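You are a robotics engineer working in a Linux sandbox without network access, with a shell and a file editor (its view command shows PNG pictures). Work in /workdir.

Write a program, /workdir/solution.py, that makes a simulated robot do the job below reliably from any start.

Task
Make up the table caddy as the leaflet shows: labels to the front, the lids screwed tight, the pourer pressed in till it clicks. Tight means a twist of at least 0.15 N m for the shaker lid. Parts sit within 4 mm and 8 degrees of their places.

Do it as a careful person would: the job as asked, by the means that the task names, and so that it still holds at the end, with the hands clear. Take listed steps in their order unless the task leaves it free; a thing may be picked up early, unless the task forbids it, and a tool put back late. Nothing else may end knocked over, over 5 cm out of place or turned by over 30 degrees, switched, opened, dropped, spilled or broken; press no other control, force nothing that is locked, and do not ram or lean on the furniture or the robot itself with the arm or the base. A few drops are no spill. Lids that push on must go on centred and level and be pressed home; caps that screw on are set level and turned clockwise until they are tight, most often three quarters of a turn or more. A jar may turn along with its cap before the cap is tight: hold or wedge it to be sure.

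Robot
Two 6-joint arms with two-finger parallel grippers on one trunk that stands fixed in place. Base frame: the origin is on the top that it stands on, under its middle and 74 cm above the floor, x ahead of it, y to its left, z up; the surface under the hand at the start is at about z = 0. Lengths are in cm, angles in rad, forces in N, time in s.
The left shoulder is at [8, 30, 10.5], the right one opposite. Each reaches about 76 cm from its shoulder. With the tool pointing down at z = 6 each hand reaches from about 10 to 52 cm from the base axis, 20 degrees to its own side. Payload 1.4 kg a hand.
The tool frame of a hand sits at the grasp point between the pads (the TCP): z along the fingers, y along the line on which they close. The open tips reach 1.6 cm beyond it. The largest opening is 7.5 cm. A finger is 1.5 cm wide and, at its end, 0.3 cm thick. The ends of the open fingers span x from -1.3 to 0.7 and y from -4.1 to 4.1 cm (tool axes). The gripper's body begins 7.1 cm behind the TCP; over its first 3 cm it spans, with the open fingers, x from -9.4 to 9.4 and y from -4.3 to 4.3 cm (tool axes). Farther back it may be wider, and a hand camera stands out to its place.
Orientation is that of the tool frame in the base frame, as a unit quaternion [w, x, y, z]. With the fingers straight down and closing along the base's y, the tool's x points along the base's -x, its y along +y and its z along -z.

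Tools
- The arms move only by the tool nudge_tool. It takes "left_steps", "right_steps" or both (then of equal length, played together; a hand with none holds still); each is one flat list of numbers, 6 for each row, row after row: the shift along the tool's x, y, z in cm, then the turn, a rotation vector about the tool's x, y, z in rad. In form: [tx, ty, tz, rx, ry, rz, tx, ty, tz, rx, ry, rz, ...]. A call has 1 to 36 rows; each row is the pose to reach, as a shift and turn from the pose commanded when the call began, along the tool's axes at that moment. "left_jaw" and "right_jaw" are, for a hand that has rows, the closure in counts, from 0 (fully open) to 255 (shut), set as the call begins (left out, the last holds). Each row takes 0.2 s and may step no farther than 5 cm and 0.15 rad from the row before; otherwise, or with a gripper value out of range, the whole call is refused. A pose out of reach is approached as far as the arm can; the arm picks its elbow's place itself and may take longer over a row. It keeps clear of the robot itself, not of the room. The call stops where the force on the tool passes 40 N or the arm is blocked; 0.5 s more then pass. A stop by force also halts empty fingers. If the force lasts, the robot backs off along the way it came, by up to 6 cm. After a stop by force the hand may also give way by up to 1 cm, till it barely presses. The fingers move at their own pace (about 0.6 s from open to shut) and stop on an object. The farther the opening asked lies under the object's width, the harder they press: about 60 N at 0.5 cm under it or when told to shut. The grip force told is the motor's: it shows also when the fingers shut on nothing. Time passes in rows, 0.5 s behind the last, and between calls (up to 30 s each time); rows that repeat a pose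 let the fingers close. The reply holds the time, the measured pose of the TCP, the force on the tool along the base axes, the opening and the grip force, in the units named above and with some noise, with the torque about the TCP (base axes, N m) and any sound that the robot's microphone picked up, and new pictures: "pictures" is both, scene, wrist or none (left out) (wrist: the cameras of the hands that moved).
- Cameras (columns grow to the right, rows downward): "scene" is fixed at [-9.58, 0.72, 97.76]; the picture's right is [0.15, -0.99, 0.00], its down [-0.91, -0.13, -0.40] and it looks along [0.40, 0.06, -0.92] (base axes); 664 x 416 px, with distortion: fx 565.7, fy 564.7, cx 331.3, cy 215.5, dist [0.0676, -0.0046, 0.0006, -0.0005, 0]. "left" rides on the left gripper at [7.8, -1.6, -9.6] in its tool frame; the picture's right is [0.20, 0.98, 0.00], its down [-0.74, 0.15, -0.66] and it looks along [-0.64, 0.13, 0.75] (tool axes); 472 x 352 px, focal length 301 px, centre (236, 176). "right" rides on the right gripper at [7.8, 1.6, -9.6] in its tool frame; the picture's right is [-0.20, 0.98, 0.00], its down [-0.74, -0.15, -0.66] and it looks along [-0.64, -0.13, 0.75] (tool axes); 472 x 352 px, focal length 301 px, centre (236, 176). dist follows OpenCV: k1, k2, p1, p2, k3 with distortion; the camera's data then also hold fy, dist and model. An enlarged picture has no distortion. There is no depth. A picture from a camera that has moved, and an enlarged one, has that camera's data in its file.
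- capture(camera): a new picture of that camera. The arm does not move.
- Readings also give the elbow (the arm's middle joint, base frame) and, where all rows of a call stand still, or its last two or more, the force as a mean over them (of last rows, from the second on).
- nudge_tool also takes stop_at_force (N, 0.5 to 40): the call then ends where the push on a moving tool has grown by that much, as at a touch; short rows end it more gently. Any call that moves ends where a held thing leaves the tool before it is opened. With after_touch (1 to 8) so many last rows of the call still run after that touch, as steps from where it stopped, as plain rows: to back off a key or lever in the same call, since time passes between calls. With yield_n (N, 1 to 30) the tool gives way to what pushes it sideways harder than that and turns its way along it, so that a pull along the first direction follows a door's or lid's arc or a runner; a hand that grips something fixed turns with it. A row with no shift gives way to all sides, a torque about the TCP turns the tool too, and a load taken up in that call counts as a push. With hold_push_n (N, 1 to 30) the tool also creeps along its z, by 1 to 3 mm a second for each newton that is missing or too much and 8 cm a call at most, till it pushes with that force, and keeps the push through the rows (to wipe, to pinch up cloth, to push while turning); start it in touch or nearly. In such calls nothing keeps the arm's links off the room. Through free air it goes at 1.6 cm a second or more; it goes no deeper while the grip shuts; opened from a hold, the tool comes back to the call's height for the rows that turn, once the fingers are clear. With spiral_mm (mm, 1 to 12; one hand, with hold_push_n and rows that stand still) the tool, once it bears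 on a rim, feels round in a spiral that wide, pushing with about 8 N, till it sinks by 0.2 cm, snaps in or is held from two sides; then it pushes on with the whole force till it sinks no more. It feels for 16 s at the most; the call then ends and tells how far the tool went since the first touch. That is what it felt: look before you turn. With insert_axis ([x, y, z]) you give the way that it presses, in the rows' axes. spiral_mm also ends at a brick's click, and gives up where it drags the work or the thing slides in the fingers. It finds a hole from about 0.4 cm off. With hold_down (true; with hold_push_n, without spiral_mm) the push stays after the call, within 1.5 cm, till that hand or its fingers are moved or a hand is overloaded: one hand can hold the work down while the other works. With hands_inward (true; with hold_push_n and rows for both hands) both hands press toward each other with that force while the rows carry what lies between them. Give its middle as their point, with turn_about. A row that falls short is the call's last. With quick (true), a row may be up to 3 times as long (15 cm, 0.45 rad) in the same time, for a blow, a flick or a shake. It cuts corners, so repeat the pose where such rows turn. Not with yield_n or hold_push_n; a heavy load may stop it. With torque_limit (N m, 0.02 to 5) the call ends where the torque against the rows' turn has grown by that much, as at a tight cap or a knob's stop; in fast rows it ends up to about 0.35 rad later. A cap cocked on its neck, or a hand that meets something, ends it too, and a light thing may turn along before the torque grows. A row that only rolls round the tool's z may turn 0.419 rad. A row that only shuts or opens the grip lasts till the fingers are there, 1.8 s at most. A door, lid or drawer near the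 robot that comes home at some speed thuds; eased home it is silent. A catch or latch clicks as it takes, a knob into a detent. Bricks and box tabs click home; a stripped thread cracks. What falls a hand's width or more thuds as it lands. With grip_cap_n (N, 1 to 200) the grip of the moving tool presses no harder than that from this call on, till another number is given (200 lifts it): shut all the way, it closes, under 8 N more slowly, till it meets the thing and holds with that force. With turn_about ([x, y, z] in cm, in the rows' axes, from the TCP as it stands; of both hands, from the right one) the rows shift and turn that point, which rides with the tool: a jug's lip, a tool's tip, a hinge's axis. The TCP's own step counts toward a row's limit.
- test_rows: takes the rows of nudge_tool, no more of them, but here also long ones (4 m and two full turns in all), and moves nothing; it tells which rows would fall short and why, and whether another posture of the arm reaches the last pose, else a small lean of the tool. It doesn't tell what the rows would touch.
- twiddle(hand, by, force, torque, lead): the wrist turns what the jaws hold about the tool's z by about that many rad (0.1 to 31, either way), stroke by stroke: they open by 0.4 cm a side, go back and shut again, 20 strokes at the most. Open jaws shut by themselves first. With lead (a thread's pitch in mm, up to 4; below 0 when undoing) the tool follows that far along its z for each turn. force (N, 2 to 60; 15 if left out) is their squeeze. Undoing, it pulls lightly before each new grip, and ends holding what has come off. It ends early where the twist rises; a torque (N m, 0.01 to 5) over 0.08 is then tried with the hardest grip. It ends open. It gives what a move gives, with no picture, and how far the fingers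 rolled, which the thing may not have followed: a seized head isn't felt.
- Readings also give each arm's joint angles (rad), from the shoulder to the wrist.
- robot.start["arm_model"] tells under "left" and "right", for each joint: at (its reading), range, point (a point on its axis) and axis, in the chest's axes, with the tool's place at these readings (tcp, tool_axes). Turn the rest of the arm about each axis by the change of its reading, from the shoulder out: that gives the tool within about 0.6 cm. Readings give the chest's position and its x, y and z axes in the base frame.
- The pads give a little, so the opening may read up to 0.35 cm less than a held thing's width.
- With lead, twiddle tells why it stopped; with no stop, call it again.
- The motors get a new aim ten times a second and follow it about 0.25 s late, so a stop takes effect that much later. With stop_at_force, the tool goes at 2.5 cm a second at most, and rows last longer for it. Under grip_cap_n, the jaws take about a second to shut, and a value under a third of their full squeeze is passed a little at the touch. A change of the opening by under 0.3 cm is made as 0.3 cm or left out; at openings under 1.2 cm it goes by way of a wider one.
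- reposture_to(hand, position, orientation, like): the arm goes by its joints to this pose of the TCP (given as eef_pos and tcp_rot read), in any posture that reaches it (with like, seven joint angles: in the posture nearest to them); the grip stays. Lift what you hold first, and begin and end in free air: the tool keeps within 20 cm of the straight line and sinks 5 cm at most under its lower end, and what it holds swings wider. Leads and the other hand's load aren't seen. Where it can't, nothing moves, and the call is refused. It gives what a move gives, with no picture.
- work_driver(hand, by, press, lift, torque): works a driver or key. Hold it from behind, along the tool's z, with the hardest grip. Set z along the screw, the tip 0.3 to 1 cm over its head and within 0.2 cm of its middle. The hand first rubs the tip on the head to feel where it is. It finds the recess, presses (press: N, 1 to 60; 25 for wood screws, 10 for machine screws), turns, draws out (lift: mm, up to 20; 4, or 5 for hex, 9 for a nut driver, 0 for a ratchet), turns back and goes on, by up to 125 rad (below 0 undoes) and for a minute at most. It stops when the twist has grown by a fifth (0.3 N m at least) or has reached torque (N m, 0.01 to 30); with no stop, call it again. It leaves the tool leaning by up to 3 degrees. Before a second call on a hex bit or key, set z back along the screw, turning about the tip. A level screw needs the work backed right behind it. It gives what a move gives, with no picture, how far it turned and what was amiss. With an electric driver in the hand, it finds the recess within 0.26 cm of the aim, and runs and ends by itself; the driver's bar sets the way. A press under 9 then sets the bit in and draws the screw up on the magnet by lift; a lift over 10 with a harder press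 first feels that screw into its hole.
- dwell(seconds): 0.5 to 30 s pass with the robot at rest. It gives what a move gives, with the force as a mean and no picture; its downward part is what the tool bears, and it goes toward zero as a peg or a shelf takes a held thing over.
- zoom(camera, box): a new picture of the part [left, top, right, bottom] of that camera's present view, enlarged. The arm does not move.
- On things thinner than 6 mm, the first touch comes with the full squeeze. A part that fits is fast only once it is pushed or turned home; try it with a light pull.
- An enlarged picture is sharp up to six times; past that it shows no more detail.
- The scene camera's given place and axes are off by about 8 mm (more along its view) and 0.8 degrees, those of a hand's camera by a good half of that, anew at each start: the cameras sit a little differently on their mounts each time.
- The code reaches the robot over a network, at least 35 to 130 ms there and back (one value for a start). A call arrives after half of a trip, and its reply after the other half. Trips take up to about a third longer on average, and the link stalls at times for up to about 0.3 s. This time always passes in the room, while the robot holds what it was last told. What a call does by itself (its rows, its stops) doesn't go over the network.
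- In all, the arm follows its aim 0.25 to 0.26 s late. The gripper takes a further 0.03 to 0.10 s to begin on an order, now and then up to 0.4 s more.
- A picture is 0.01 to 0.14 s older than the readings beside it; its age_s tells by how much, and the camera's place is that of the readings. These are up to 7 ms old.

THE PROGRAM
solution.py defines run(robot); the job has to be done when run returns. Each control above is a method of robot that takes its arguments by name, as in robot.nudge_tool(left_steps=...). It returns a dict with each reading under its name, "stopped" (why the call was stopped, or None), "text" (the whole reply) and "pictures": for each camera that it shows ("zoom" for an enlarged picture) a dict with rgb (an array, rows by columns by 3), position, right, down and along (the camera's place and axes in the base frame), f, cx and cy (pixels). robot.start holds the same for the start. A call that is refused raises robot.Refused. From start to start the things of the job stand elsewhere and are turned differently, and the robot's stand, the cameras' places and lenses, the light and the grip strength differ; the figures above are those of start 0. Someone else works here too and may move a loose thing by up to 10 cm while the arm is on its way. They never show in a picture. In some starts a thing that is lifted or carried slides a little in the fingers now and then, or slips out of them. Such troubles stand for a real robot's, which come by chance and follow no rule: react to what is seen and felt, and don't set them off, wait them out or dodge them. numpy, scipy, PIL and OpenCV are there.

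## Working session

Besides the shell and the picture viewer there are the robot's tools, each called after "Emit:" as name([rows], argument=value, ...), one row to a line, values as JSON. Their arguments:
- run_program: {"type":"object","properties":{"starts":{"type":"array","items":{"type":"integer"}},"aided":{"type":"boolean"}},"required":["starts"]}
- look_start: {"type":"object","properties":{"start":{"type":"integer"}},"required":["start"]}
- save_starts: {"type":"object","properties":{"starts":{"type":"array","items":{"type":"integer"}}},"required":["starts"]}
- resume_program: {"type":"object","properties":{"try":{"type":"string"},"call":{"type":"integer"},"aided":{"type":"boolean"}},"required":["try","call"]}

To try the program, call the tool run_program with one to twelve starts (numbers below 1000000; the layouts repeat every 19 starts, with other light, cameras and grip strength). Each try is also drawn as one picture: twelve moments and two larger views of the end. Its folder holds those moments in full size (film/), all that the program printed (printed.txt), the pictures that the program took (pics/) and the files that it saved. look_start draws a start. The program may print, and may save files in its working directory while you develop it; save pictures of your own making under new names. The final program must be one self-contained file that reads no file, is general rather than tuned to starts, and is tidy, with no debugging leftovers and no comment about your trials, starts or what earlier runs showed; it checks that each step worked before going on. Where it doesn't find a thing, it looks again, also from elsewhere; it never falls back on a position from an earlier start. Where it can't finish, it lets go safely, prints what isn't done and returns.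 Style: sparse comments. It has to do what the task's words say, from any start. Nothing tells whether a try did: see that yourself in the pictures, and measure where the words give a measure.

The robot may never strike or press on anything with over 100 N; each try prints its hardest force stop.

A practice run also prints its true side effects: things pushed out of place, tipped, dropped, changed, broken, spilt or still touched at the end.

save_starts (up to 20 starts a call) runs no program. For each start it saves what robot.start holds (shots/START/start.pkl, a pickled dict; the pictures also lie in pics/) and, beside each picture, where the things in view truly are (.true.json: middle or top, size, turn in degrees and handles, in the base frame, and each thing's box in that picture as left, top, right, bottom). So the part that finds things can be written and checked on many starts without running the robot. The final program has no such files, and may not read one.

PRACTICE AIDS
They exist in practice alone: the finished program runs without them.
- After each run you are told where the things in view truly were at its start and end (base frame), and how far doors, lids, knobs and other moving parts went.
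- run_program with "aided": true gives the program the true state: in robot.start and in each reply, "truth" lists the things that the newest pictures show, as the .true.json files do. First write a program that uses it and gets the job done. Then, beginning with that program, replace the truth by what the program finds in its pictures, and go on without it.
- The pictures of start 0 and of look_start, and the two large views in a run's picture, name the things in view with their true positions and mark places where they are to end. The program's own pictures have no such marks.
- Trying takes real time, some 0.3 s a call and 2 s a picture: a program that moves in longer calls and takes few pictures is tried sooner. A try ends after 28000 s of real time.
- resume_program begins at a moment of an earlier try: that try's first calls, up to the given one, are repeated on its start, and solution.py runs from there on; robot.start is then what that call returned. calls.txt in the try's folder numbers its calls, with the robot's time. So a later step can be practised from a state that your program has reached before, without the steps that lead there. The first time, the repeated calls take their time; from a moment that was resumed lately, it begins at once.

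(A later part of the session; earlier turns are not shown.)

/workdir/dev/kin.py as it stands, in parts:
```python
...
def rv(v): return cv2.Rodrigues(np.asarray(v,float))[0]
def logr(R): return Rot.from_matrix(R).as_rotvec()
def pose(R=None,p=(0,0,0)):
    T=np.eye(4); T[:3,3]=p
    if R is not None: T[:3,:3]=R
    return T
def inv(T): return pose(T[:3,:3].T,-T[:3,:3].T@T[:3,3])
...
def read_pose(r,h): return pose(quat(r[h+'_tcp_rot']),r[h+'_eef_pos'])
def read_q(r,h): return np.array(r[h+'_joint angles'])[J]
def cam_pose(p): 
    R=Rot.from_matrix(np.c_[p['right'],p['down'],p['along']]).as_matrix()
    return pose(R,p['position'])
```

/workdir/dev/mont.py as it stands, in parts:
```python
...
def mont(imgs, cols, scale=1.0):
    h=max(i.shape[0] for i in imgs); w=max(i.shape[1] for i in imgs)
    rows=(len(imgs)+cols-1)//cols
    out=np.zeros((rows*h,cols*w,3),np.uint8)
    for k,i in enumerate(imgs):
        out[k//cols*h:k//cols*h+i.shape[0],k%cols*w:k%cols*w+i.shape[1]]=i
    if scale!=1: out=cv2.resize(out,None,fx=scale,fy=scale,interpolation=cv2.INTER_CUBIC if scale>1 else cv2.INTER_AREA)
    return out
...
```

View /workdir/v/a.png

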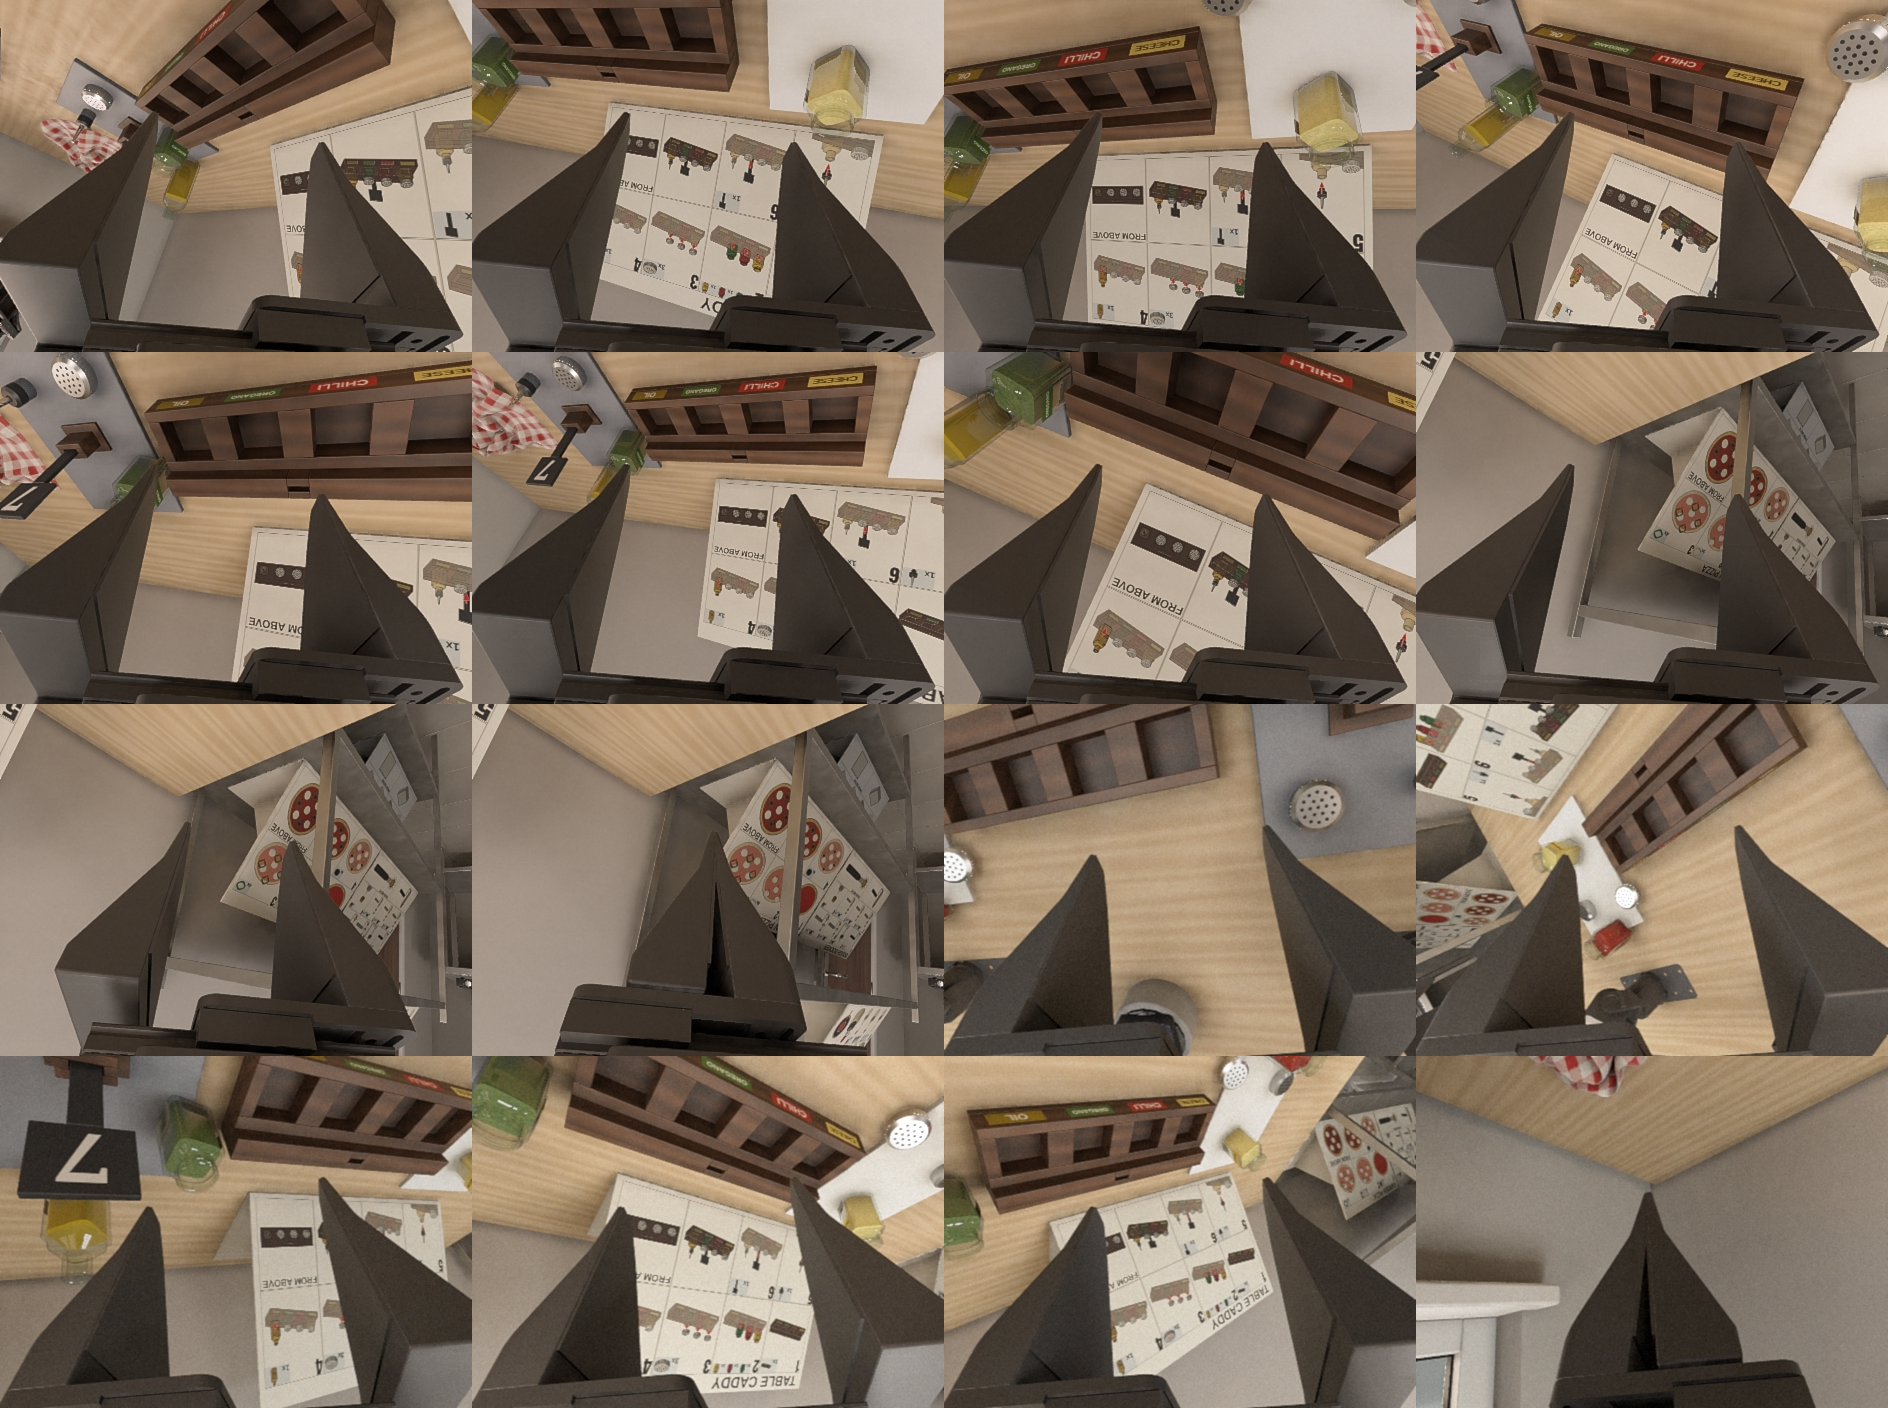

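```bash
cd /workdir; cat > dev/t3.py <<'E'
import sys; sys.path.insert(0,'dev')
from kin import *; import json
from scipy.optimize import least_squares
np.set_printoptions(precision=3,suppress=True,linewidth=160)
c1=json.load(open('runs/003_start14/pics/005_zoom.json')); c2=json.load(open('runs/003_start14/pics/006_zoom.json'))
names='h xb xp1 xp2 y1 y2 y3 y4 hb sy sx1 sx2 lz1 lz2 ly1 ly2'.split()
x0=[3,2.4,-4,1,13.8,8.8,6,1.2,0.8,1,3.3,4,0.8,2.2,13.8,8.7]
obs=[(1,(221,91),'5,15.5,5'),(1,(205,160),'xb,15.5,5'),(1,(210,185),'xb,15.5,h'),(1,(202,221),'xp2,15.5,h'),(1,(241,226),'xp2,y1,h'),(1,(391,248),'xp2,y2,h'),
(1,(482,262),'xp2,y3,h'),(1,(632,284),'xp2,y4,h'),(1,(722,298),'xp2,-y4,h'),(1,(160,391),'-5,15.5,h'),(1,(172,430),'-5,15.5,0'),(1,(168,360),'xp1,15.5,h'),(1,(209,366),'xp1,y1,h'),
(1,(364,388),'xp1,y2,h'),(1,(456,402),'xp1,y3,h'),(1,(610,424),'xp1,y4,h'),(1,(704,438),'xp1,-y4,h'),(1,(248,257),'xp2,y1,hb'),(1,(661,181),'sx2,sy,5'),(1,(729,191),'sx2,-sy,5'),(1,(658,198),'sx1,sy,5'),(1,(726,208),'sx1,-sy,5'),
(1,(197,404),'-5,ly1,lz2'),(1,(202,425),'-5,ly1,lz1'),(1,(361,428),'-5,ly2,lz2'),(1,(364,449),'-5,ly2,lz1'),
(2,(1507,171),'5,-15.5,5'),(2,(1500,243),'xb,-15.5,5'),(2,(1492,266),'xb,-15.5,h'),(2,(1488,303),'xp2,-15.5,h'),(2,(1446,297),'xp2,-y1,h'),(2,(1438,323),'xp2,-y1,hb'),(2,(1430,441),'xp1,-y1,h'),(2,(1469,480),'-5,-15.5,h'),(2,(1457,514),'-5,-15.5,0'),
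(2,(1291,274),'xp2,-y2,h'),(2,(1273,417),'xp1,-y2,h'),(2,(1200,262),'xp2,-y3,h'),(2,(1181,403),'xp1,-y3,h')]
T0=cam_pose(c1)
def res(x):
    T=inv(T0@pose(rv(x[:3]),x[3:6])); env=dict(zip(names,x[6:])); r=[]
    for i,uv,e in obs:
        c=c1 if i==1 else c2
        P=np.array(eval(e,env))+[37.7,18,0]; P=T[:3,:3]@P+T[:3,3]
        r+=list(P[:2]/P[2]*c['f']+[c['cx'],c['cy']]-(np.array(uv)-[863*(i-1),0])/1.3)
    return r
s=least_squares(res,np.r_[np.zeros(6),x0]); print(np.std(s.fun),s.x[:6]); print(dict(zip(names,s.x[6:].round(2).tolist())))
E
python3 dev/t3.py
```

```text
0.7790294608302959 [ 0.012  0.029 -0.005 -2.676  2.408  2.059]
{'h': 3.3, 'xb': 2.36, 'xp1': -3.88, 'xp2': 1.04, 'y1': 14.19, 'y2': 9.25, 'y3': 6.33, 'y4': 1.47, 'hb': 1.14, 'sy': 1.09, 'sx1': 3.38, 'sx2': 3.99, 'lz1': 1.04, 'lz2': 2.75, 'ly1': 14.4, 'ly2': 9.16}
```

```bash
cd /workdir; cat > dev/trk.py <<'E'
import numpy as np, cv2
from kin import *
def xf(T,P): return P@T[:3,:3].T+T[:3,3]
def twist(x): return pose(rv(x[3:6]),x[:3])
class View:
    def __init__(s,pic,T=None,mask=None):
        s.rgb=pic['rgb']; s.f=float(pic['f']); s.c=np.array([pic['cx'],pic['cy']],float)-0.5
        s.T=cam_pose(pic) if T is None else T
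        s.h,s.w=s.rgb.shape[:2]
        g=cv2.GaussianBlur(s.rgb.astype(np.float32),(0,0),0.7)
        s.img=np.log(g+20)
        s.mask=mask; s._om=None
    def proj(s,P,T=None):
        Q=xf(inv(s.T if T is None else T),P)
        return Q[...,:2]/np.maximum(Q[...,2:],0.5)*s.f+s.c
    def inside(s,uv,m=3):
        ok=(uv[...,0]>m)&(uv[...,1]>m)&(uv[...,0]<s.w-1-m)&(uv[...,1]<s.h-1-m)
        if s.mask is not None:
            i=np.clip(uv,0,[s.w-1,s.h-1]).astype(int); ok&=s.mask[i[...,1],i[...,0]]==0
        return ok
    def omaps(s):
        if s._om is None:
            gx=cv2.Sobel(s.img,-1,1,0)/8; gy=cv2.Sobel(s.img,-1,0,1)/8
            m=[]
            for a in np.arange(12)*np.pi/12:
                d=np.linalg.norm(gx*np.cos(a)+gy*np.sin(a),axis=2); n=np.sqrt((gx**2+gy**2).sum(2))+1e-6
                m.append((d/(d+0.05)*(d/n)**6).astype(np.float32))
            s._om=np.array(m)
        return s._om
    def peaks(s,uv,n,R,along=2.0):
        t=np.c_[-n[:,1],n[:,0]]; k=np.arange(-R-1,R+1.01,0.5)
        pr=0
        offs=np.linspace(-along,along,5)
        for o in offs:
            g=(uv[:,None]+n[:,None]*k[None,:,None]+t[:,None]*o).astype(np.float32)
            pr=pr+cv2.remap(s.img,g[...,0],g[...,1],cv2.INTER_LINEAR,borderMode=cv2.BORDER_REPLICATE)/5
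        d=np.linalg.norm(pr[:,2:]-pr[:,:-2],axis=2)
        a,b,c=d[:,:-2],d[:,1:-1],d[:,2:]
        pk=(b>=a)&(b>c)
        off=k[2:-2]+0.25*(a-c)/np.minimum(a-2*b+c,-1e-9)*pk
        return off,np.where(pk,b,0)
def seg_samples(segs,step):
    P=[];D=[];I=[]
    for i,(a,b) in enumerate(segs):
        a=np.array(a,float);b=np.array(b,float);L=np.linalg.norm(b-a); n=max(1,int(round(L/step)))
        for t in (np.arange(n)+.5)/n: P.append(a+(b-a)*t);D.append((b-a)/L);I.append((i,t))
    return np.array(P),np.array(D),np.array(I)
def hidden(P,eye,boxes,eps=0.03):
    d=eye-P; d=np.where(np.abs(d)<1e-9,1e-9,d); out=np.zeros(len(P),bool)
    for lo,hi in boxes:
        t1=(np.array(lo)+eps-P)/d; t2=(np.array(hi)-eps-P)/d
        a=np.minimum(t1,t2).max(1); b=np.maximum(t1,t2).min(1)
        out|=(a<b)&(b>0)&(a<1)
    return out
CP=dict(h=3.3,xb=2.4,xp=-1.4,pw=2.45,ya=3.9,yb=11.7,hb=1.0,sy=1.1,sx=3.7,sw=0.33,lz1=1.0,lz2=2.7,lw=2.6,L=15.5,W=5,H=5)
def caddy(h,xb,xp,pw,ya,yb,hb,sy,sx,sw,lz1,lz2,lw,L,W,H):
    S=[]
    def loop(pts): S.extend(zip(pts,pts[1:]+pts[:1]))
    prof=[(-W,0),(-W,h),(xb,h),(xb,H),(W,H),(W,0)]
    for x,z in prof: S.append(((x,-L,z),(x,L,z)))
    for y in(-L,L): loop([(x,y,z) for x,z in prof])
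    B=[((-W,-L,0),(W,L,hb)),((-W,-L,0),(xp-pw,L,h)),((xp+pw,-L,0),(W,L,h)),((xb,-L,0),(W,L,H))]
    ys=[-L]
    for y in(-yb,-ya,ya,yb):
        for z in(h,hb): loop([(xp-pw,y-pw,z),(xp+pw,y-pw,z),(xp+pw,y+pw,z),(xp-pw,y+pw,z)])
        loop([(-W,y-lw,lz1),(-W,y+lw,lz1),(-W,y+lw,lz2),(-W,y-lw,lz2)]); ys+=[y-pw,y+pw]
    ys.append(L)
    for a,b in zip(ys[::2],ys[1::2]): B.append(((-W,a,0),(W,b,h)))
    loop([(sx-sw,-sy,H),(sx+sw,-sy,H),(sx+sw,sy,H),(sx-sw,sy,H)])
    return S,B
def normals(v,P,D,T):
    uv=v.proj(xf(T,P)); t=v.proj(xf(T,P+0.05*D))-uv; ln=np.linalg.norm(t,axis=-1,keepdims=True)+1e-9; t/=ln
    return uv,np.stack([-t[...,1],t[...,0]],-1)
def coarse(v,P,D,B,T,rng_=60):
    ok=~hidden(P,xf(inv(T),v.T[:3,3]),B); P=P[ok];D=D[ok]
    om=np.array([cv2.GaussianBlur(cv2.dilate(m,np.ones((3,3))),(0,0),1.0) for m in v.omaps()])
    om-=om.mean(0)*0.8
    if v.mask is not None: om[:,v.mask>0]=0
    om=np.pad(om,((0,0),(1,1),(1,1)))
    best=(-1,None); T0=v.T.copy(); r=np.random.default_rng(0)
    cen=xf(T,P).mean(0)
    sh=np.stack(np.meshgrid(*[np.arange(-rng_,rng_+1,2)]*2),-1).reshape(-1,2)
    res=[]
    for roll in np.radians([-6,-4,-2,0,2,4,6]):
      for dz in (-1.5,0,1.5):
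        v.T=T0@twist([0,0,dz,0,0,roll]); uv,n=normals(v,P,D,T)
        k=(np.abs(uv-v.c)<v.c+rng_).all(1); uv=uv[k];n=n[k]
        o=np.round(np.arctan2(n[:,1],n[:,0])/np.pi*12).astype(int)%12
        g=np.clip(np.round(uv).astype(int)[None]+sh[:,None]+1,0,[v.w+1,v.h+1])
        sc=om[o[None],g[...,1],g[...,0]].sum(1); i=sc.argmax()
        m=np.clip(uv,0,[v.w,v.h]).mean(0)
        a=np.r_[(m-v.c)/v.f,1]; b=np.r_[(m+sh[i]-v.c)/v.f,1]; w=np.cross(b,a)/np.linalg.norm(a)/np.linalg.norm(b)
        res.append((sc[i],v.T@twist([0,0,0,*w])))
    v.T=T0
    return [t for _,t in sorted(res,key=lambda x:-x[0])[:4]]
def refine(v,P,D,B,T,sig=(4,3,2,1.5,1,0.7,0.7)):
    for s in sig:
        uv,n=normals(v,P,D,T); ok=v.inside(uv)&~hidden(P,xf(inv(T),v.T[:3,3]),B)
        if ok.sum()<10: return 0,None
        uv=uv[ok];n=n[ok];Q=xf(inv(v.T)@T,P[ok])
        off,st=v.peaks(uv,n,int(3*s)+1); st=st/(st+0.05)
        g=v.f/Q[:,2:]*np.c_[n,-(n*Q[:,:2]).sum(1)/Q[:,2]]
        Jm=np.c_[g,np.cross(Q,g)]; x=np.zeros(6)
        for _ in range(4):
            w=st**2*np.exp(-0.5*((off-(Jm@x)[:,None])/s)**2); i=w.argmax(1); r=np.arange(len(i)); w=w[r,i]; o=off[r,i]
            H=Jm.T@(Jm*w[:,None]); x=np.linalg.solve(H+np.diag([1,1,1,300,300,300]),Jm.T@(w*o))
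        v.T=v.T@inv(twist(x))
    return w.sum(),dict(idx=np.where(ok)[0],n=n,tgt=uv+n*o[:,None],w=w,H=H,rms=np.sqrt((w*(o-Jm@x)**2).sum()/w.sum()),frac=w.mean())
def draw(v,P,B,T,sc=2):
    im=cv2.resize(v.rgb[:,:,::-1],None,fx=sc,fy=sc,interpolation=cv2.INTER_CUBIC)
    uv=v.proj(xf(T,P)); ok=v.inside(uv)&~hidden(P,xf(inv(T),v.T[:3,3]),B)
    for p in uv[ok]: cv2.circle(im,tuple(np.round(((p+.5)*sc-.5)*16).astype(int)),12,(0,255,0),-1,cv2.LINE_AA,4)
    return im
E
cat > dev/t4.py <<'E'
import sys; sys.path.insert(0,'dev')
from trk import *; from mont import mont
import pickle
np.set_printoptions(precision=2,suppress=True,linewidth=160)
S,B=caddy(**CP); P,D,I=seg_samples(S,0.7)
out=[]
for run in sys.argv[2:]:
  L=pickle.load(open(f'runs/{run}/log.pkl','rb')); st=L[0][3]
  c=[t['centre'] for t in st['truth'] if t['name']=='table caddy'][0]; T=pose(None,[c[0],c[1],0]); ims=[]
  for h in ['left','right']:
    sh=[e for e in L if e[0]=='shot' and e[1]==h][:-3]
    mx=np.max([e[3]['pictures'][h]['rgb'].mean(2) for e in sh[:14]],0)
    mask=cv2.dilate(cv2.morphologyEx((mx<95).astype(np.uint8),cv2.MORPH_OPEN,np.ones((3,3))),np.ones((7,7)))
    for e in sh:
        v=View(e[3]['pictures'][h],mask=mask); T0=v.T.copy(); best=(-1,)
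        for Tc in coarse(v,P[::2],D[::2],B,T):
            v.T=Tc; sc,m=refine(v,P,D,B,T)
            if sc>best[0]: best=(sc,m,v.T)
        sc,m,v.T=best
        R=read_pose(e[4],h); Tt=v.T@inv(T0)@R
        print(h,'%.0f %.2f %.2f'%(sc,m['frac'],m['rms']),'q',read_q(e[4],h),'tcp err',Tt[:3,3]-R[:3,3],np.degrees(logr(Tt[:3,:3]@R[:3,:3].T)))
        ims.append(draw(v,P,B,T,1)); out.append(dict(run=run,h=h,v=v,T=T,m=m,T0=T0,R=R,q=read_q(e[4],h),st={k:v for k,v in st.items() if k!='pictures'},cmd=e[2])); v._om=None
  cv2.imwrite('v/a.png',mont(ims[0:14:2]+ims[26:40:2],4))
pickle.dump(out,open(sys.argv[1],'wb'))
E
time python3 dev/t4.py v/cal1.pkl 004_start4 004_start0 | sed -n '1,26p;53,104p'
```

```text
left 172 0.60 0.27 q [ 0.84  0.12  1.1   1.5   1.72 -1.92] tcp err [-1.87 -0.42  0.49] [-1.84 -3.67  0.36]
left 276 0.60 0.42 q [ 0.15 -0.41  1.96  1.37  0.94 -0.58] tcp err [-0.43 -0.34  1.28] [ 0.85 -2.05  0.04]
left 196 0.66 0.38 q [ 0.09 -0.42  1.8   1.39  1.24 -0.27] tcp err [-0.43 -0.46  0.71] [ 0.34 -3.54 -0.23]
left 203 0.64 0.38 q [ 0.31 -0.18  1.7   1.31  1.33 -0.11] tcp err [-0.17 -0.64  0.44] [-0.53 -3.41 -0.18]
left 249 0.57 0.46 q [ 0.67 -0.5   1.75  1.48  1.73 -0.07] tcp err [-0.67 -1.2   0.67] [-1.42 -2.48  0.04]
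left 264 0.55 0.46 q [ 0.49 -0.48  1.95  1.28  1.53 -0.02] tcp err [-0.32 -0.98  0.52] [-1.03 -3.14 -0.36]
left 231 0.61 0.39 q [ 0.61 -0.11  1.62  1.38  1.62  0.11] tcp err [-0.23 -1.17  0.66] [-0.94 -2.14  0.21]
left 216 0.55 0.48 q [ 0.78 -0.34  1.86  1.32  1.9   0.16] tcp err [-0.56 -1.37  0.47] [-1.59 -2.21  0.04]
left 267 0.65 0.39 q [ 0.43 -0.41  1.76  1.44  1.51  0.2 ] tcp err [-0.25 -0.87  0.48] [-0.94 -3.27 -0.29]
left 268 0.57 0.45 q [ 0.45 -0.47  1.89  1.28  1.32  0.21] tcp err [-0.27 -0.77  0.65] [-0.84 -3.29  0.1 ]
left 209 0.56 0.45 q [ 1.19 -0.5   1.96  1.21  1.76  0.2 ] tcp err [-1.77 -1.63  0.89] [-1.75 -1.64  0.62]
left 237 0.62 0.42 q [ 0.53 -0.42  1.75  1.28  1.18  0.34] tcp err [-0.51 -1.1   1.2 ] [-0.48 -2.58  0.25]
left 185 0.67 0.33 q [0.62 0.26 1.28 1.44 1.36 0.36] tcp err [ 0.02 -0.94  0.19] [-1.58 -2.54 -0.19]
left 246 0.62 0.41 q [ 0.94 -0.37  1.57  1.44  1.54  0.4 ] tcp err [-0.84 -1.52  1.49] [-1.37 -1.22  0.3 ]
left 215 0.55 0.47 q [ 0.78 -0.35  1.86  1.33  1.9   0.17] tcp err [-0.59 -1.4   0.46] [-1.67 -2.31 -0.15]
left 213 0.55 0.47 q [ 0.78 -0.34  1.86  1.33  1.9   0.17] tcp err [-0.54 -1.32  0.44] [-1.67 -2.27  0.2 ]
left 215 0.54 0.48 q [ 0.78 -0.34  1.86  1.33  1.9   0.17] tcp err [-0.52 -1.32  0.41] [-1.69 -2.31  0.09]
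left 215 0.55 0.47 q [ 0.78 -0.35  1.85  1.33  1.9   0.17] tcp err [-0.55 -1.34  0.46] [-1.7  -2.29 -0.04]
left 214 0.55 0.47 q [ 0.78 -0.34  1.86  1.33  1.9   0.17] tcp err [-0.54 -1.34  0.38] [-1.73 -2.33 -0.02]
left 215 0.55 0.47 q [ 0.78 -0.34  1.85  1.32  1.9   0.16] tcp err [-0.53 -1.33  0.45] [-1.67 -2.3   0.08]
left 214 0.55 0.47 q [ 0.78 -0.34  1.85  1.33  1.9   0.17] tcp err [-0.6  -1.37  0.48] [-1.64 -2.26  0.02]
left 212 0.55 0.47 q [ 0.78 -0.34  1.85  1.32  1.9   0.17] tcp err [-0.56 -1.36  0.47] [-1.69 -2.31 -0.01]
left 212 0.55 0.47 q [ 0.78 -0.34  1.85  1.33  1.9   0.17] tcp err [-0.56 -1.34  0.42] [-1.71 -2.36 -0.01]
left 214 0.55 0.48 q [ 0.78 -0.34  1.85  1.33  1.89  0.17] tcp err [-0.57 -1.33  0.46] [-1.66 -2.26 -0.  ]
left 214 0.55 0.46 q [ 0.78 -0.34  1.85  1.33  1.9   0.17] tcp err [-0.59 -1.38  0.42] [-1.73 -2.35 -0.15]
left 213 0.55 0.48 q [ 0.78 -0.34  1.85  1.33  1.9   0.17] tcp err [-0.58 -1.37  0.48] [-1.62 -2.28  0.04]
left 263 0.64 0.40 q [ 0.3  -0.16  1.76  1.28  1.09 -0.74] tcp err [-0.69  0.7   0.76] [0.84 2.63 4.66]
left 297 0.63 0.42 q [ 0.15 -0.4   1.96  1.37  0.93 -0.59] tcp err [-0.92  0.56  1.02] [0.92 3.   4.4 ]
left 222 0.71 0.34 q [ 0.09 -0.42  1.79  1.4   1.24 -0.27] tcp err [-0.99  0.15  0.87] [-0.32  1.44  4.63]
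left 257 0.65 0.37 q [ 0.51  0.01  1.41  1.48  1.36 -0.27] tcp err [-0.39  0.32  0.79] [1.11 1.69 4.81]
left 263 0.58 0.47 q [ 0.49 -0.47  1.95  1.28  1.52 -0.03] tcp err [-1.04  0.08  1.01] [0.45 0.93 4.97]
left 275 0.58 0.48 q [ 0.83 -0.05  1.5   1.35  1.4   0.19] tcp err [-0.55  0.41  0.39] [1.3 0.5 4.9]
left 278 0.59 0.46 q [ 0.45 -0.35  1.89  1.22  1.17  0.23] tcp err [-0.61  0.31  0.46] [1.   1.59 4.43]
left 238 0.56 0.49 q [ 1.03 -0.41  1.97  0.98  1.62  0.26] tcp err [-0.94  0.36  0.54] [0.74 1.49 5.02]
left 284 0.64 0.35 q [0.78 0.14 1.38 1.33 1.36 0.3 ] tcp err [-0.32  0.19  0.83] [2.15 1.76 4.75]
left 285 0.61 0.45 q [ 0.53 -0.41  1.73  1.29  1.18  0.34] tcp err [-0.8   0.17  0.53] [1.02 2.03 4.5 ]
left 287 0.59 0.47 q [ 0.93 -0.38  1.58  1.44  1.53  0.39] tcp err [-0.9   0.2   0.33] [0.77 0.61 4.89]
left 252 0.54 0.53 q [ 0.83 -0.49  2.01  1.    1.41  0.4 ] tcp err [-0.9   0.43  0.1 ] [0.6  1.   4.29]
left 192 0.59 0.40 q [0.75 0.08 1.56 1.09 1.47 0.7 ] tcp err [-0.26  0.17  0.61] [1.25 1.8  4.67]
left 245 0.59 0.46 q [ 0.68 -0.46  1.77  1.14  1.29  0.76] tcp err [-0.58  0.25  0.43] [0.73 2.4  4.27]
left 237 0.57 0.47 q [ 1.03 -0.41  1.98  0.97  1.62  0.27] tcp err [-1.18  0.34  0.86] [0.96 1.84 5.06]
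left 237 0.57 0.47 q [ 1.03 -0.41  1.98  0.97  1.63  0.27] tcp err [-1.03  0.51  0.79] [0.74 1.84 5.1 ]
left 242 0.57 0.46 q [ 1.03 -0.41  1.98  0.97  1.63  0.27] tcp err [-1.02  0.57  0.8 ] [0.68 1.82 4.93]
left 232 0.56 0.49 q [ 1.03 -0.42  1.98  0.97  1.63  0.27] tcp err [-1.03  0.35  0.78] [0.85 1.8  5.17]
left 234 0.56 0.50 q [ 1.03 -0.41  1.98  0.97  1.62  0.27] tcp err [-1.13  0.27  0.61] [0.89 1.42 5.05]
left 240 0.58 0.46 q [ 1.04 -0.41  1.98  0.96  1.63  0.27] tcp err [-1.07  0.56  0.82] [0.75 1.9  4.97]
left 235 0.56 0.50 q [ 1.03 -0.41  1.98  0.97  1.63  0.27] tcp err [-1.12  0.26  0.67] [0.92 1.54 5.03]
left 234 0.58 0.46 q [ 1.03 -0.41  1.98  0.96  1.63  0.27] tcp err [-1.05  0.52  0.82] [0.7  1.93 4.96]
left 229 0.56 0.49 q [ 1.03 -0.41  1.98  0.97  1.64  0.27] tcp err [-1.    0.34  0.55] [0.7  1.36 4.94]
left 242 0.57 0.46 q [ 1.03 -0.41  1.98  0.97  1.63  0.27] tcp err [-1.14  0.5   0.85] [0.79 1.89 5.03]
left 239 0.56 0.49 q [ 1.03 -0.41  1.98  0.97  1.63  0.28] tcp err [-1.1   0.29  0.82] [1.02 1.83 5.39]
left 231 0.56 0.50 q [ 1.03 -0.41  1.98  0.97  1.63  0.26] tcp err [-1.03  0.32  0.55] [0.73 1.42 4.87]
right 247 0.61 0.31 q [ 1.12 -0.41  1.99  1.25  1.86 -1.99] tcp err [ 0.02 -0.24 -0.68] [-2.18 -0.63  1.67]
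right 190 0.56 0.36 q [ 0.59  0.08  1.35  1.4   1.31 -1.84] tcp err [-0.06 -0.01 -0.11] [-1.41 -0.46  1.79]
right 170 0.55 0.40 q [ 0.42 -0.32  1.99  0.86  1.09 -1.78] tcp err [-0.34 -0.08 -0.4 ] [-1.26 -1.39  1.1 ]
right 268 0.56 0.41 q [ 1.28 -0.46  1.87  1.16  2.05 -1.38] tcp err [ 0.18  0.11 -0.13] [-3.97 -0.49  1.1 ]
right 268 0.59 0.43 q [ 0.83 -0.51  1.66  1.46  1.69 -0.36] tcp err [-0.26 -0.11  0.66] [-3.39  1.28  1.24]
right 288 0.60 0.42 q [ 0.44 -0.24  1.59  1.41  1.08 -0.18] tcp err [-0.09 -0.02  0.36] [-1.8   0.81  1.56]
right 261 0.60 0.40 q [ 0.32 -0.19  1.7   1.31  1.33 -0.1 ] tcp err [-0.2  -0.15  0.37] [-1.54  1.51  1.69]
right 274 0.54 0.51 q [ 0.66 -0.56  2.07  1.02  1.2   0.04] tcp err [-0.43 -0.27 -0.08] [-2.41 -0.1   1.  ]
right 288 0.56 0.48 q [ 0.45 -0.49  1.9   1.27  1.3   0.2 ] tcp err [-0.54 -0.01  0.5 ] [-2.14  1.22  1.37]
right 228 0.55 0.49 q [ 0.95 -0.03  1.5   1.29  1.67  0.25] tcp err [ 0.07 -0.17  0.08] [-3.19  1.38  1.36]
right 282 0.57 0.41 q [0.63 0.26 1.28 1.44 1.36 0.35] tcp err [ 0.13 -0.12  0.06] [-1.69  1.68  1.88]
right 274 0.54 0.50 q [ 0.46 -0.23  1.86  1.    0.96  0.39] tcp err [-0.03 -0.    0.06] [-1.72  0.84  1.56]
right 276 0.53 0.52 q [ 0.74 -0.47  1.77  1.2   1.2   0.45] tcp err [-0.24  0.12 -0.05] [-2.64  0.1   1.21]
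right 239 0.51 0.53 q [ 1.48 -0.55  2.02  1.27  2.25  0.7 ] tcp err [-0.06 -0.54 -0.37] [-3.95 -0.22  1.21]
right 271 0.53 0.51 q [ 0.67 -0.56  2.08  1.01  1.2   0.04] tcp err [-0.54 -0.19 -0.05] [-2.37 -0.12  1.22]
right 270 0.53 0.52 q [ 0.66 -0.56  2.08  1.01  1.2   0.04] tcp err [-0.44 -0.28 -0.08] [-2.39 -0.13  0.97]
right 272 0.54 0.51 q [ 0.67 -0.55  2.07  1.02  1.2   0.04] tcp err [-0.44 -0.26 -0.04] [-2.43 -0.07  1.02]
right 272 0.54 0.51 q [ 0.67 -0.56  2.08  1.01  1.2   0.04] tcp err [-0.49 -0.2  -0.09] [-2.41 -0.13  1.25]
right 273 0.54 0.51 q [ 0.67 -0.56  2.08  1.02  1.2   0.04] tcp err [-0.49 -0.25 -0.08] [-2.4  -0.12  1.15]
right 270 0.53 0.52 q [ 0.67 -0.56  2.07  1.01  1.2   0.04] tcp err [-0.5  -0.23 -0.07] [-2.41 -0.09  1.2 ]
right 271 0.53 0.52 q [ 0.66 -0.56  2.07  1.02  1.2   0.04] tcp err [-0.51 -0.25 -0.09] [-2.34 -0.17  1.28]
right 273 0.54 0.52 q [ 0.66 -0.56  2.07  1.01  1.2   0.04] tcp err [-0.49 -0.23 -0.1 ] [-2.41 -0.14  1.24]
right 270 0.53 0.52 q [ 0.66 -0.56  2.07  1.02  1.2   0.04] tcp err [-0.5  -0.23 -0.05] [-2.42 -0.07  1.11]
right 272 0.54 0.51 q [ 0.66 -0.56  2.07  1.01  1.2   0.04] tcp err [-0.52 -0.21 -0.09] [-2.38 -0.14  1.21]
right 274 0.54 0.51 q [ 0.67 -0.55  2.07  1.02  1.2   0.04] tcp err [-0.5  -0.26 -0.12] [-2.38 -0.21  1.09]
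right 272 0.54 0.52 q [ 0.67 -0.56  2.07  1.02  1.2   0.03] tcp err [-0.46 -0.24 -0.1 ] [-2.39 -0.13  1.18]
real	1m11.853s
user	1m9.924s
sys	0m1.716s
```

View /workdir/v/a.png

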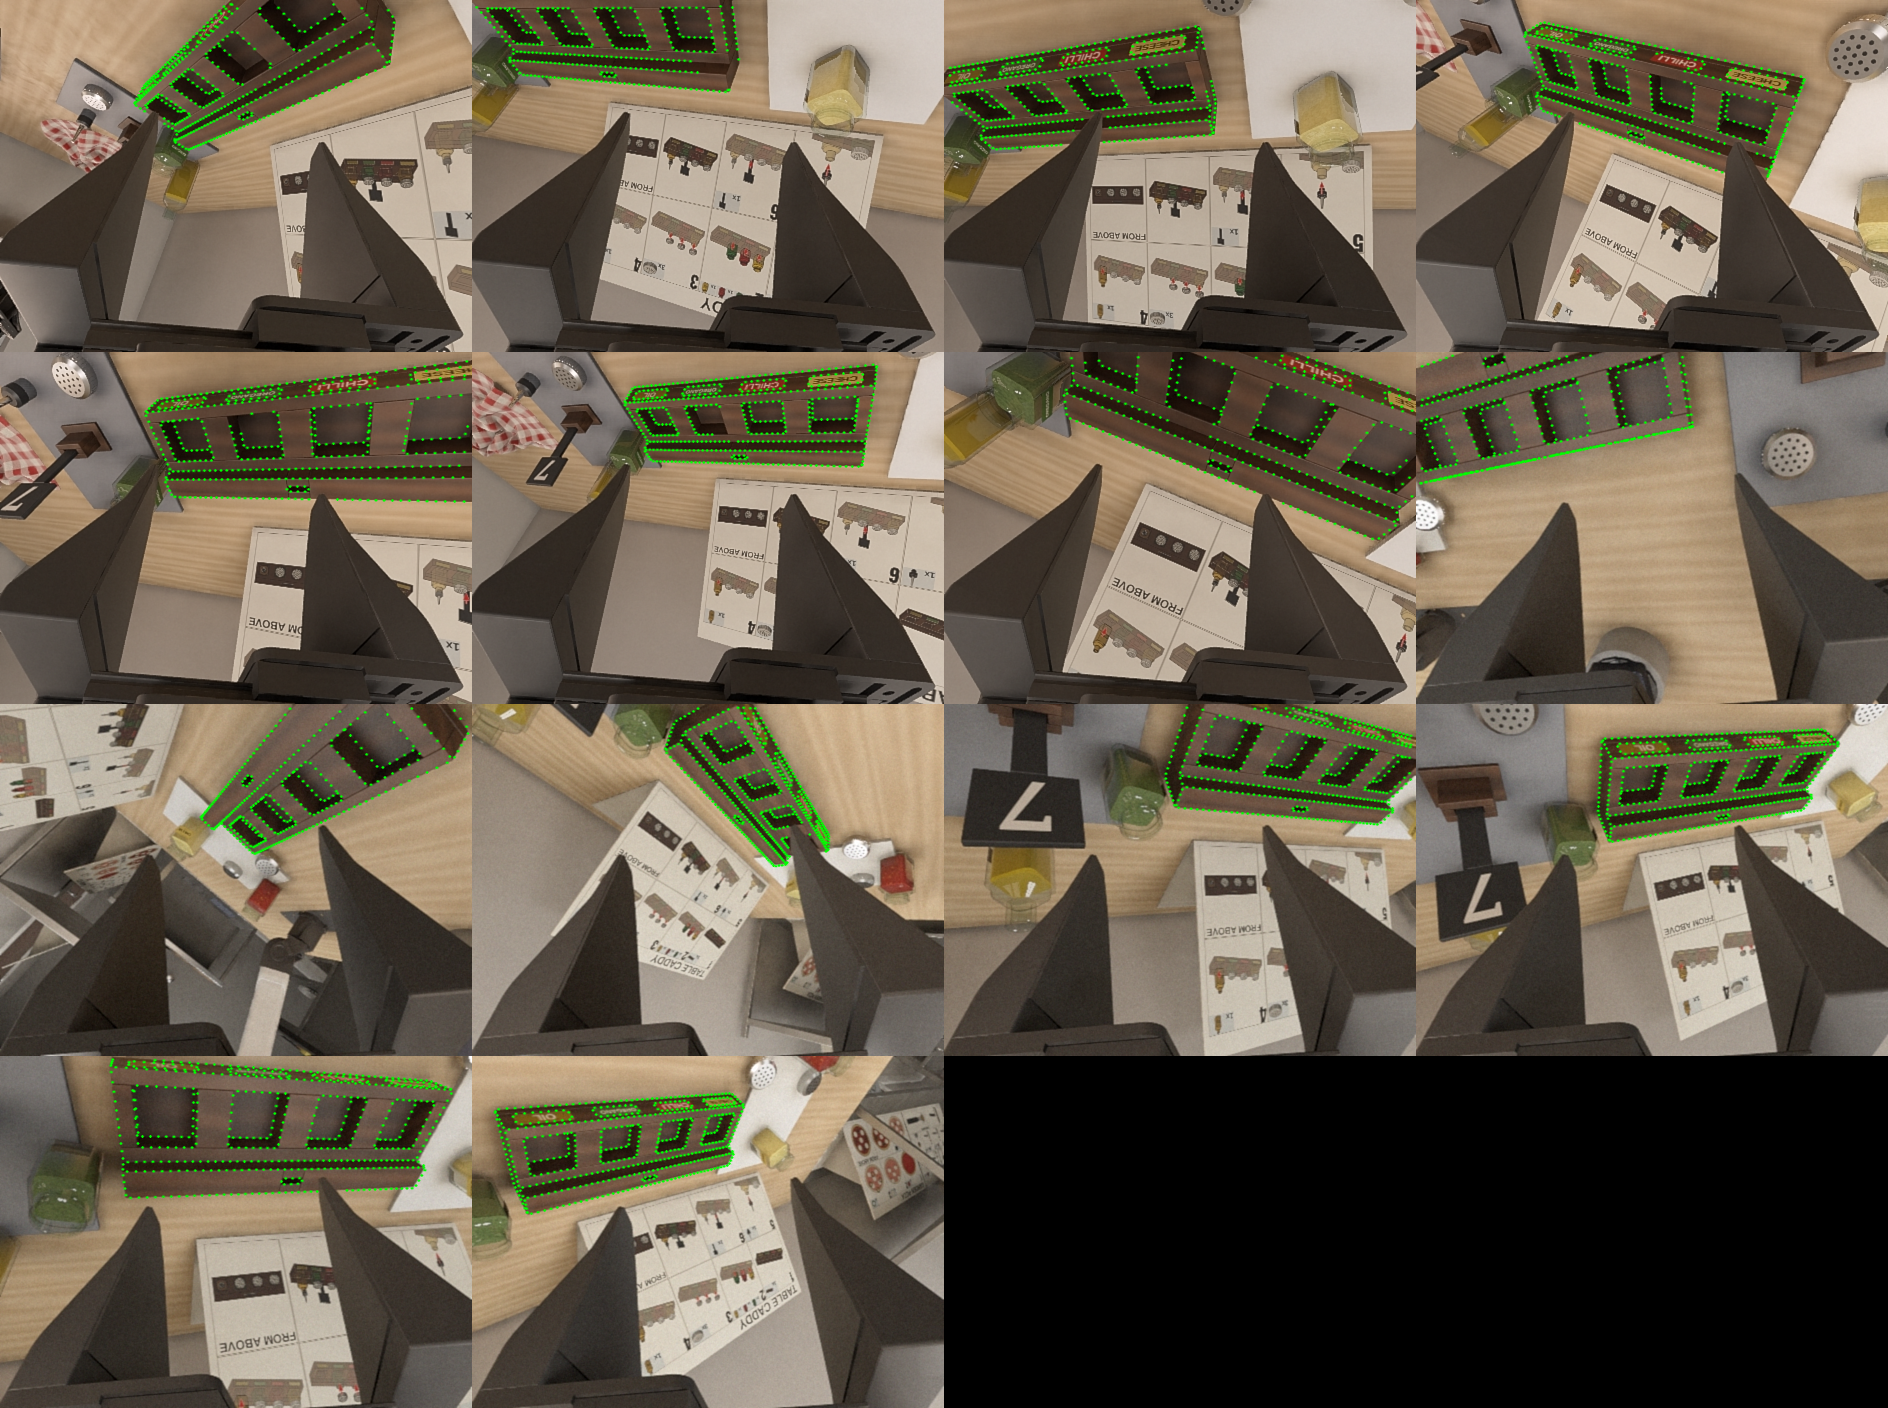

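```bash
cd /workdir; cat > dev/t5.py <<'E'
import sys; sys.path.insert(0,'dev')
from trk import *
import pickle
np.set_printoptions(precision=3,suppress=True,linewidth=160)
O=pickle.load(open(sys.argv[1],'rb'))
names=[k for k in CP if k!='L']; cp=dict(CP)
S,B=caddy(**cp); P,D,I=seg_samples(S,0.7); si=I[:,0].astype(int); tt=I[:,1:]
def pts(cp):
    S=np.array(caddy(**cp)[0],float); return S[si,0]*(1-tt)+S[si,1]*tt
ex=np.zeros(4)
for it in range(4):
    P=pts(cp); B=caddy(**cp)[1]; dP=[(pts({**cp,k:cp[k]+0.01})-P)/0.01 for k in names]
    A=0;b=0;rms=[]
    for o in O:
        v=o['v']; sc,m=refine(v,P,D,B,o['T'],(1,0.7,0.6)); o['m']=m; rms.append(m['rms'])
        i=m['idx'];n=m['n'];w=m['w']; M=inv(v.T)@o['T']; Q=xf(M,P[i]); uv=v.proj(xf(o['T'],P[i]))
        g=v.f/Q[:,2:]*np.c_[n,-(n*Q[:,:2]).sum(1)/Q[:,2]]; Jm=np.c_[g,np.cross(Q,g)]
        u=Q[:,:2]/Q[:,2:]; un=(u*n).sum(1)
        Jp=np.c_[np.array([(g*(d[i]@M[:3,:3].T)).sum(1) for d in dP]).T,n,un,un*(u**2).sum(1)*v.f]
        r=((m['tgt']-uv)*n).sum(1); sw=np.sqrt(w)[:,None]; Jm*=sw;Jp*=sw;r*=sw[:,0]
        Pr=Jp-Jm@np.linalg.lstsq(Jm,Jp,rcond=None)[0]; A=A+Pr.T@Pr; b=b+Pr.T@r
    x=np.linalg.solve(A,b); print('with intr',x[-4:],np.mean(rms)); x=np.linalg.solve(A[:-4,:-4],b[:-4])
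    for k,d in zip(names,x): cp[k]+=d
    print({k:round(float(v),3) for k,v in cp.items()})
pickle.dump(O,open(sys.argv[1].replace('.pkl','r.pkl'),'wb'))
E
python3 dev/t5.py v/cal1.pkl
```

```text
with intr [ 0.953 -1.503 -2.224 -0.004] 0.3994047657095858
{'h': 3.115, 'xb': 2.413, 'xp': -1.407, 'pw': 2.431, 'ya': 3.906, 'yb': 11.706, 'hb': 0.87, 'sy': 1.075, 'sx': 3.75, 'sw': 0.295, 'lz1': 0.898, 'lz2': 2.633, 'lw': 2.603, 'L': 15.5, 'W': 4.997, 'H': 4.698}
with intr [ 0.237 -0.845 -1.872 -0.002] 0.2568814588108442
{'h': 3.044, 'xb': 2.413, 'xp': -1.406, 'pw': 2.427, 'ya': 3.911, 'yb': 11.716, 'hb': 0.82, 'sy': 1.079, 'sx': 3.761, 'sw': 0.287, 'lz1': 0.879, 'lz2': 2.601, 'lw': 2.627, 'L': 15.5, 'W': 4.994, 'H': 4.603}
with intr [ 0.127 -0.755 -1.649 -0.002] 0.22299986143589862
{'h': 3.031, 'xb': 2.413, 'xp': -1.407, 'pw': 2.426, 'ya': 3.911, 'yb': 11.718, 'hb': 0.812, 'sy': 1.079, 'sx': 3.764, 'sw': 0.285, 'lz1': 0.887, 'lz2': 2.595, 'lw': 2.636, 'L': 15.5, 'W': 4.995, 'H': 4.585}
with intr [ 0.093 -0.74  -1.586 -0.002] 0.2209660466876732
{'h': 3.028, 'xb': 2.413, 'xp': -1.408, 'pw': 2.426, 'ya': 3.911, 'yb': 11.719, 'hb': 0.81, 'sy': 1.079, 'sx': 3.765, 'sw': 0.284, 'lz1': 0.896, 'lz2': 2.594, 'lw': 2.638, 'L': 15.5, 'W': 4.996, 'H': 4.582}
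```

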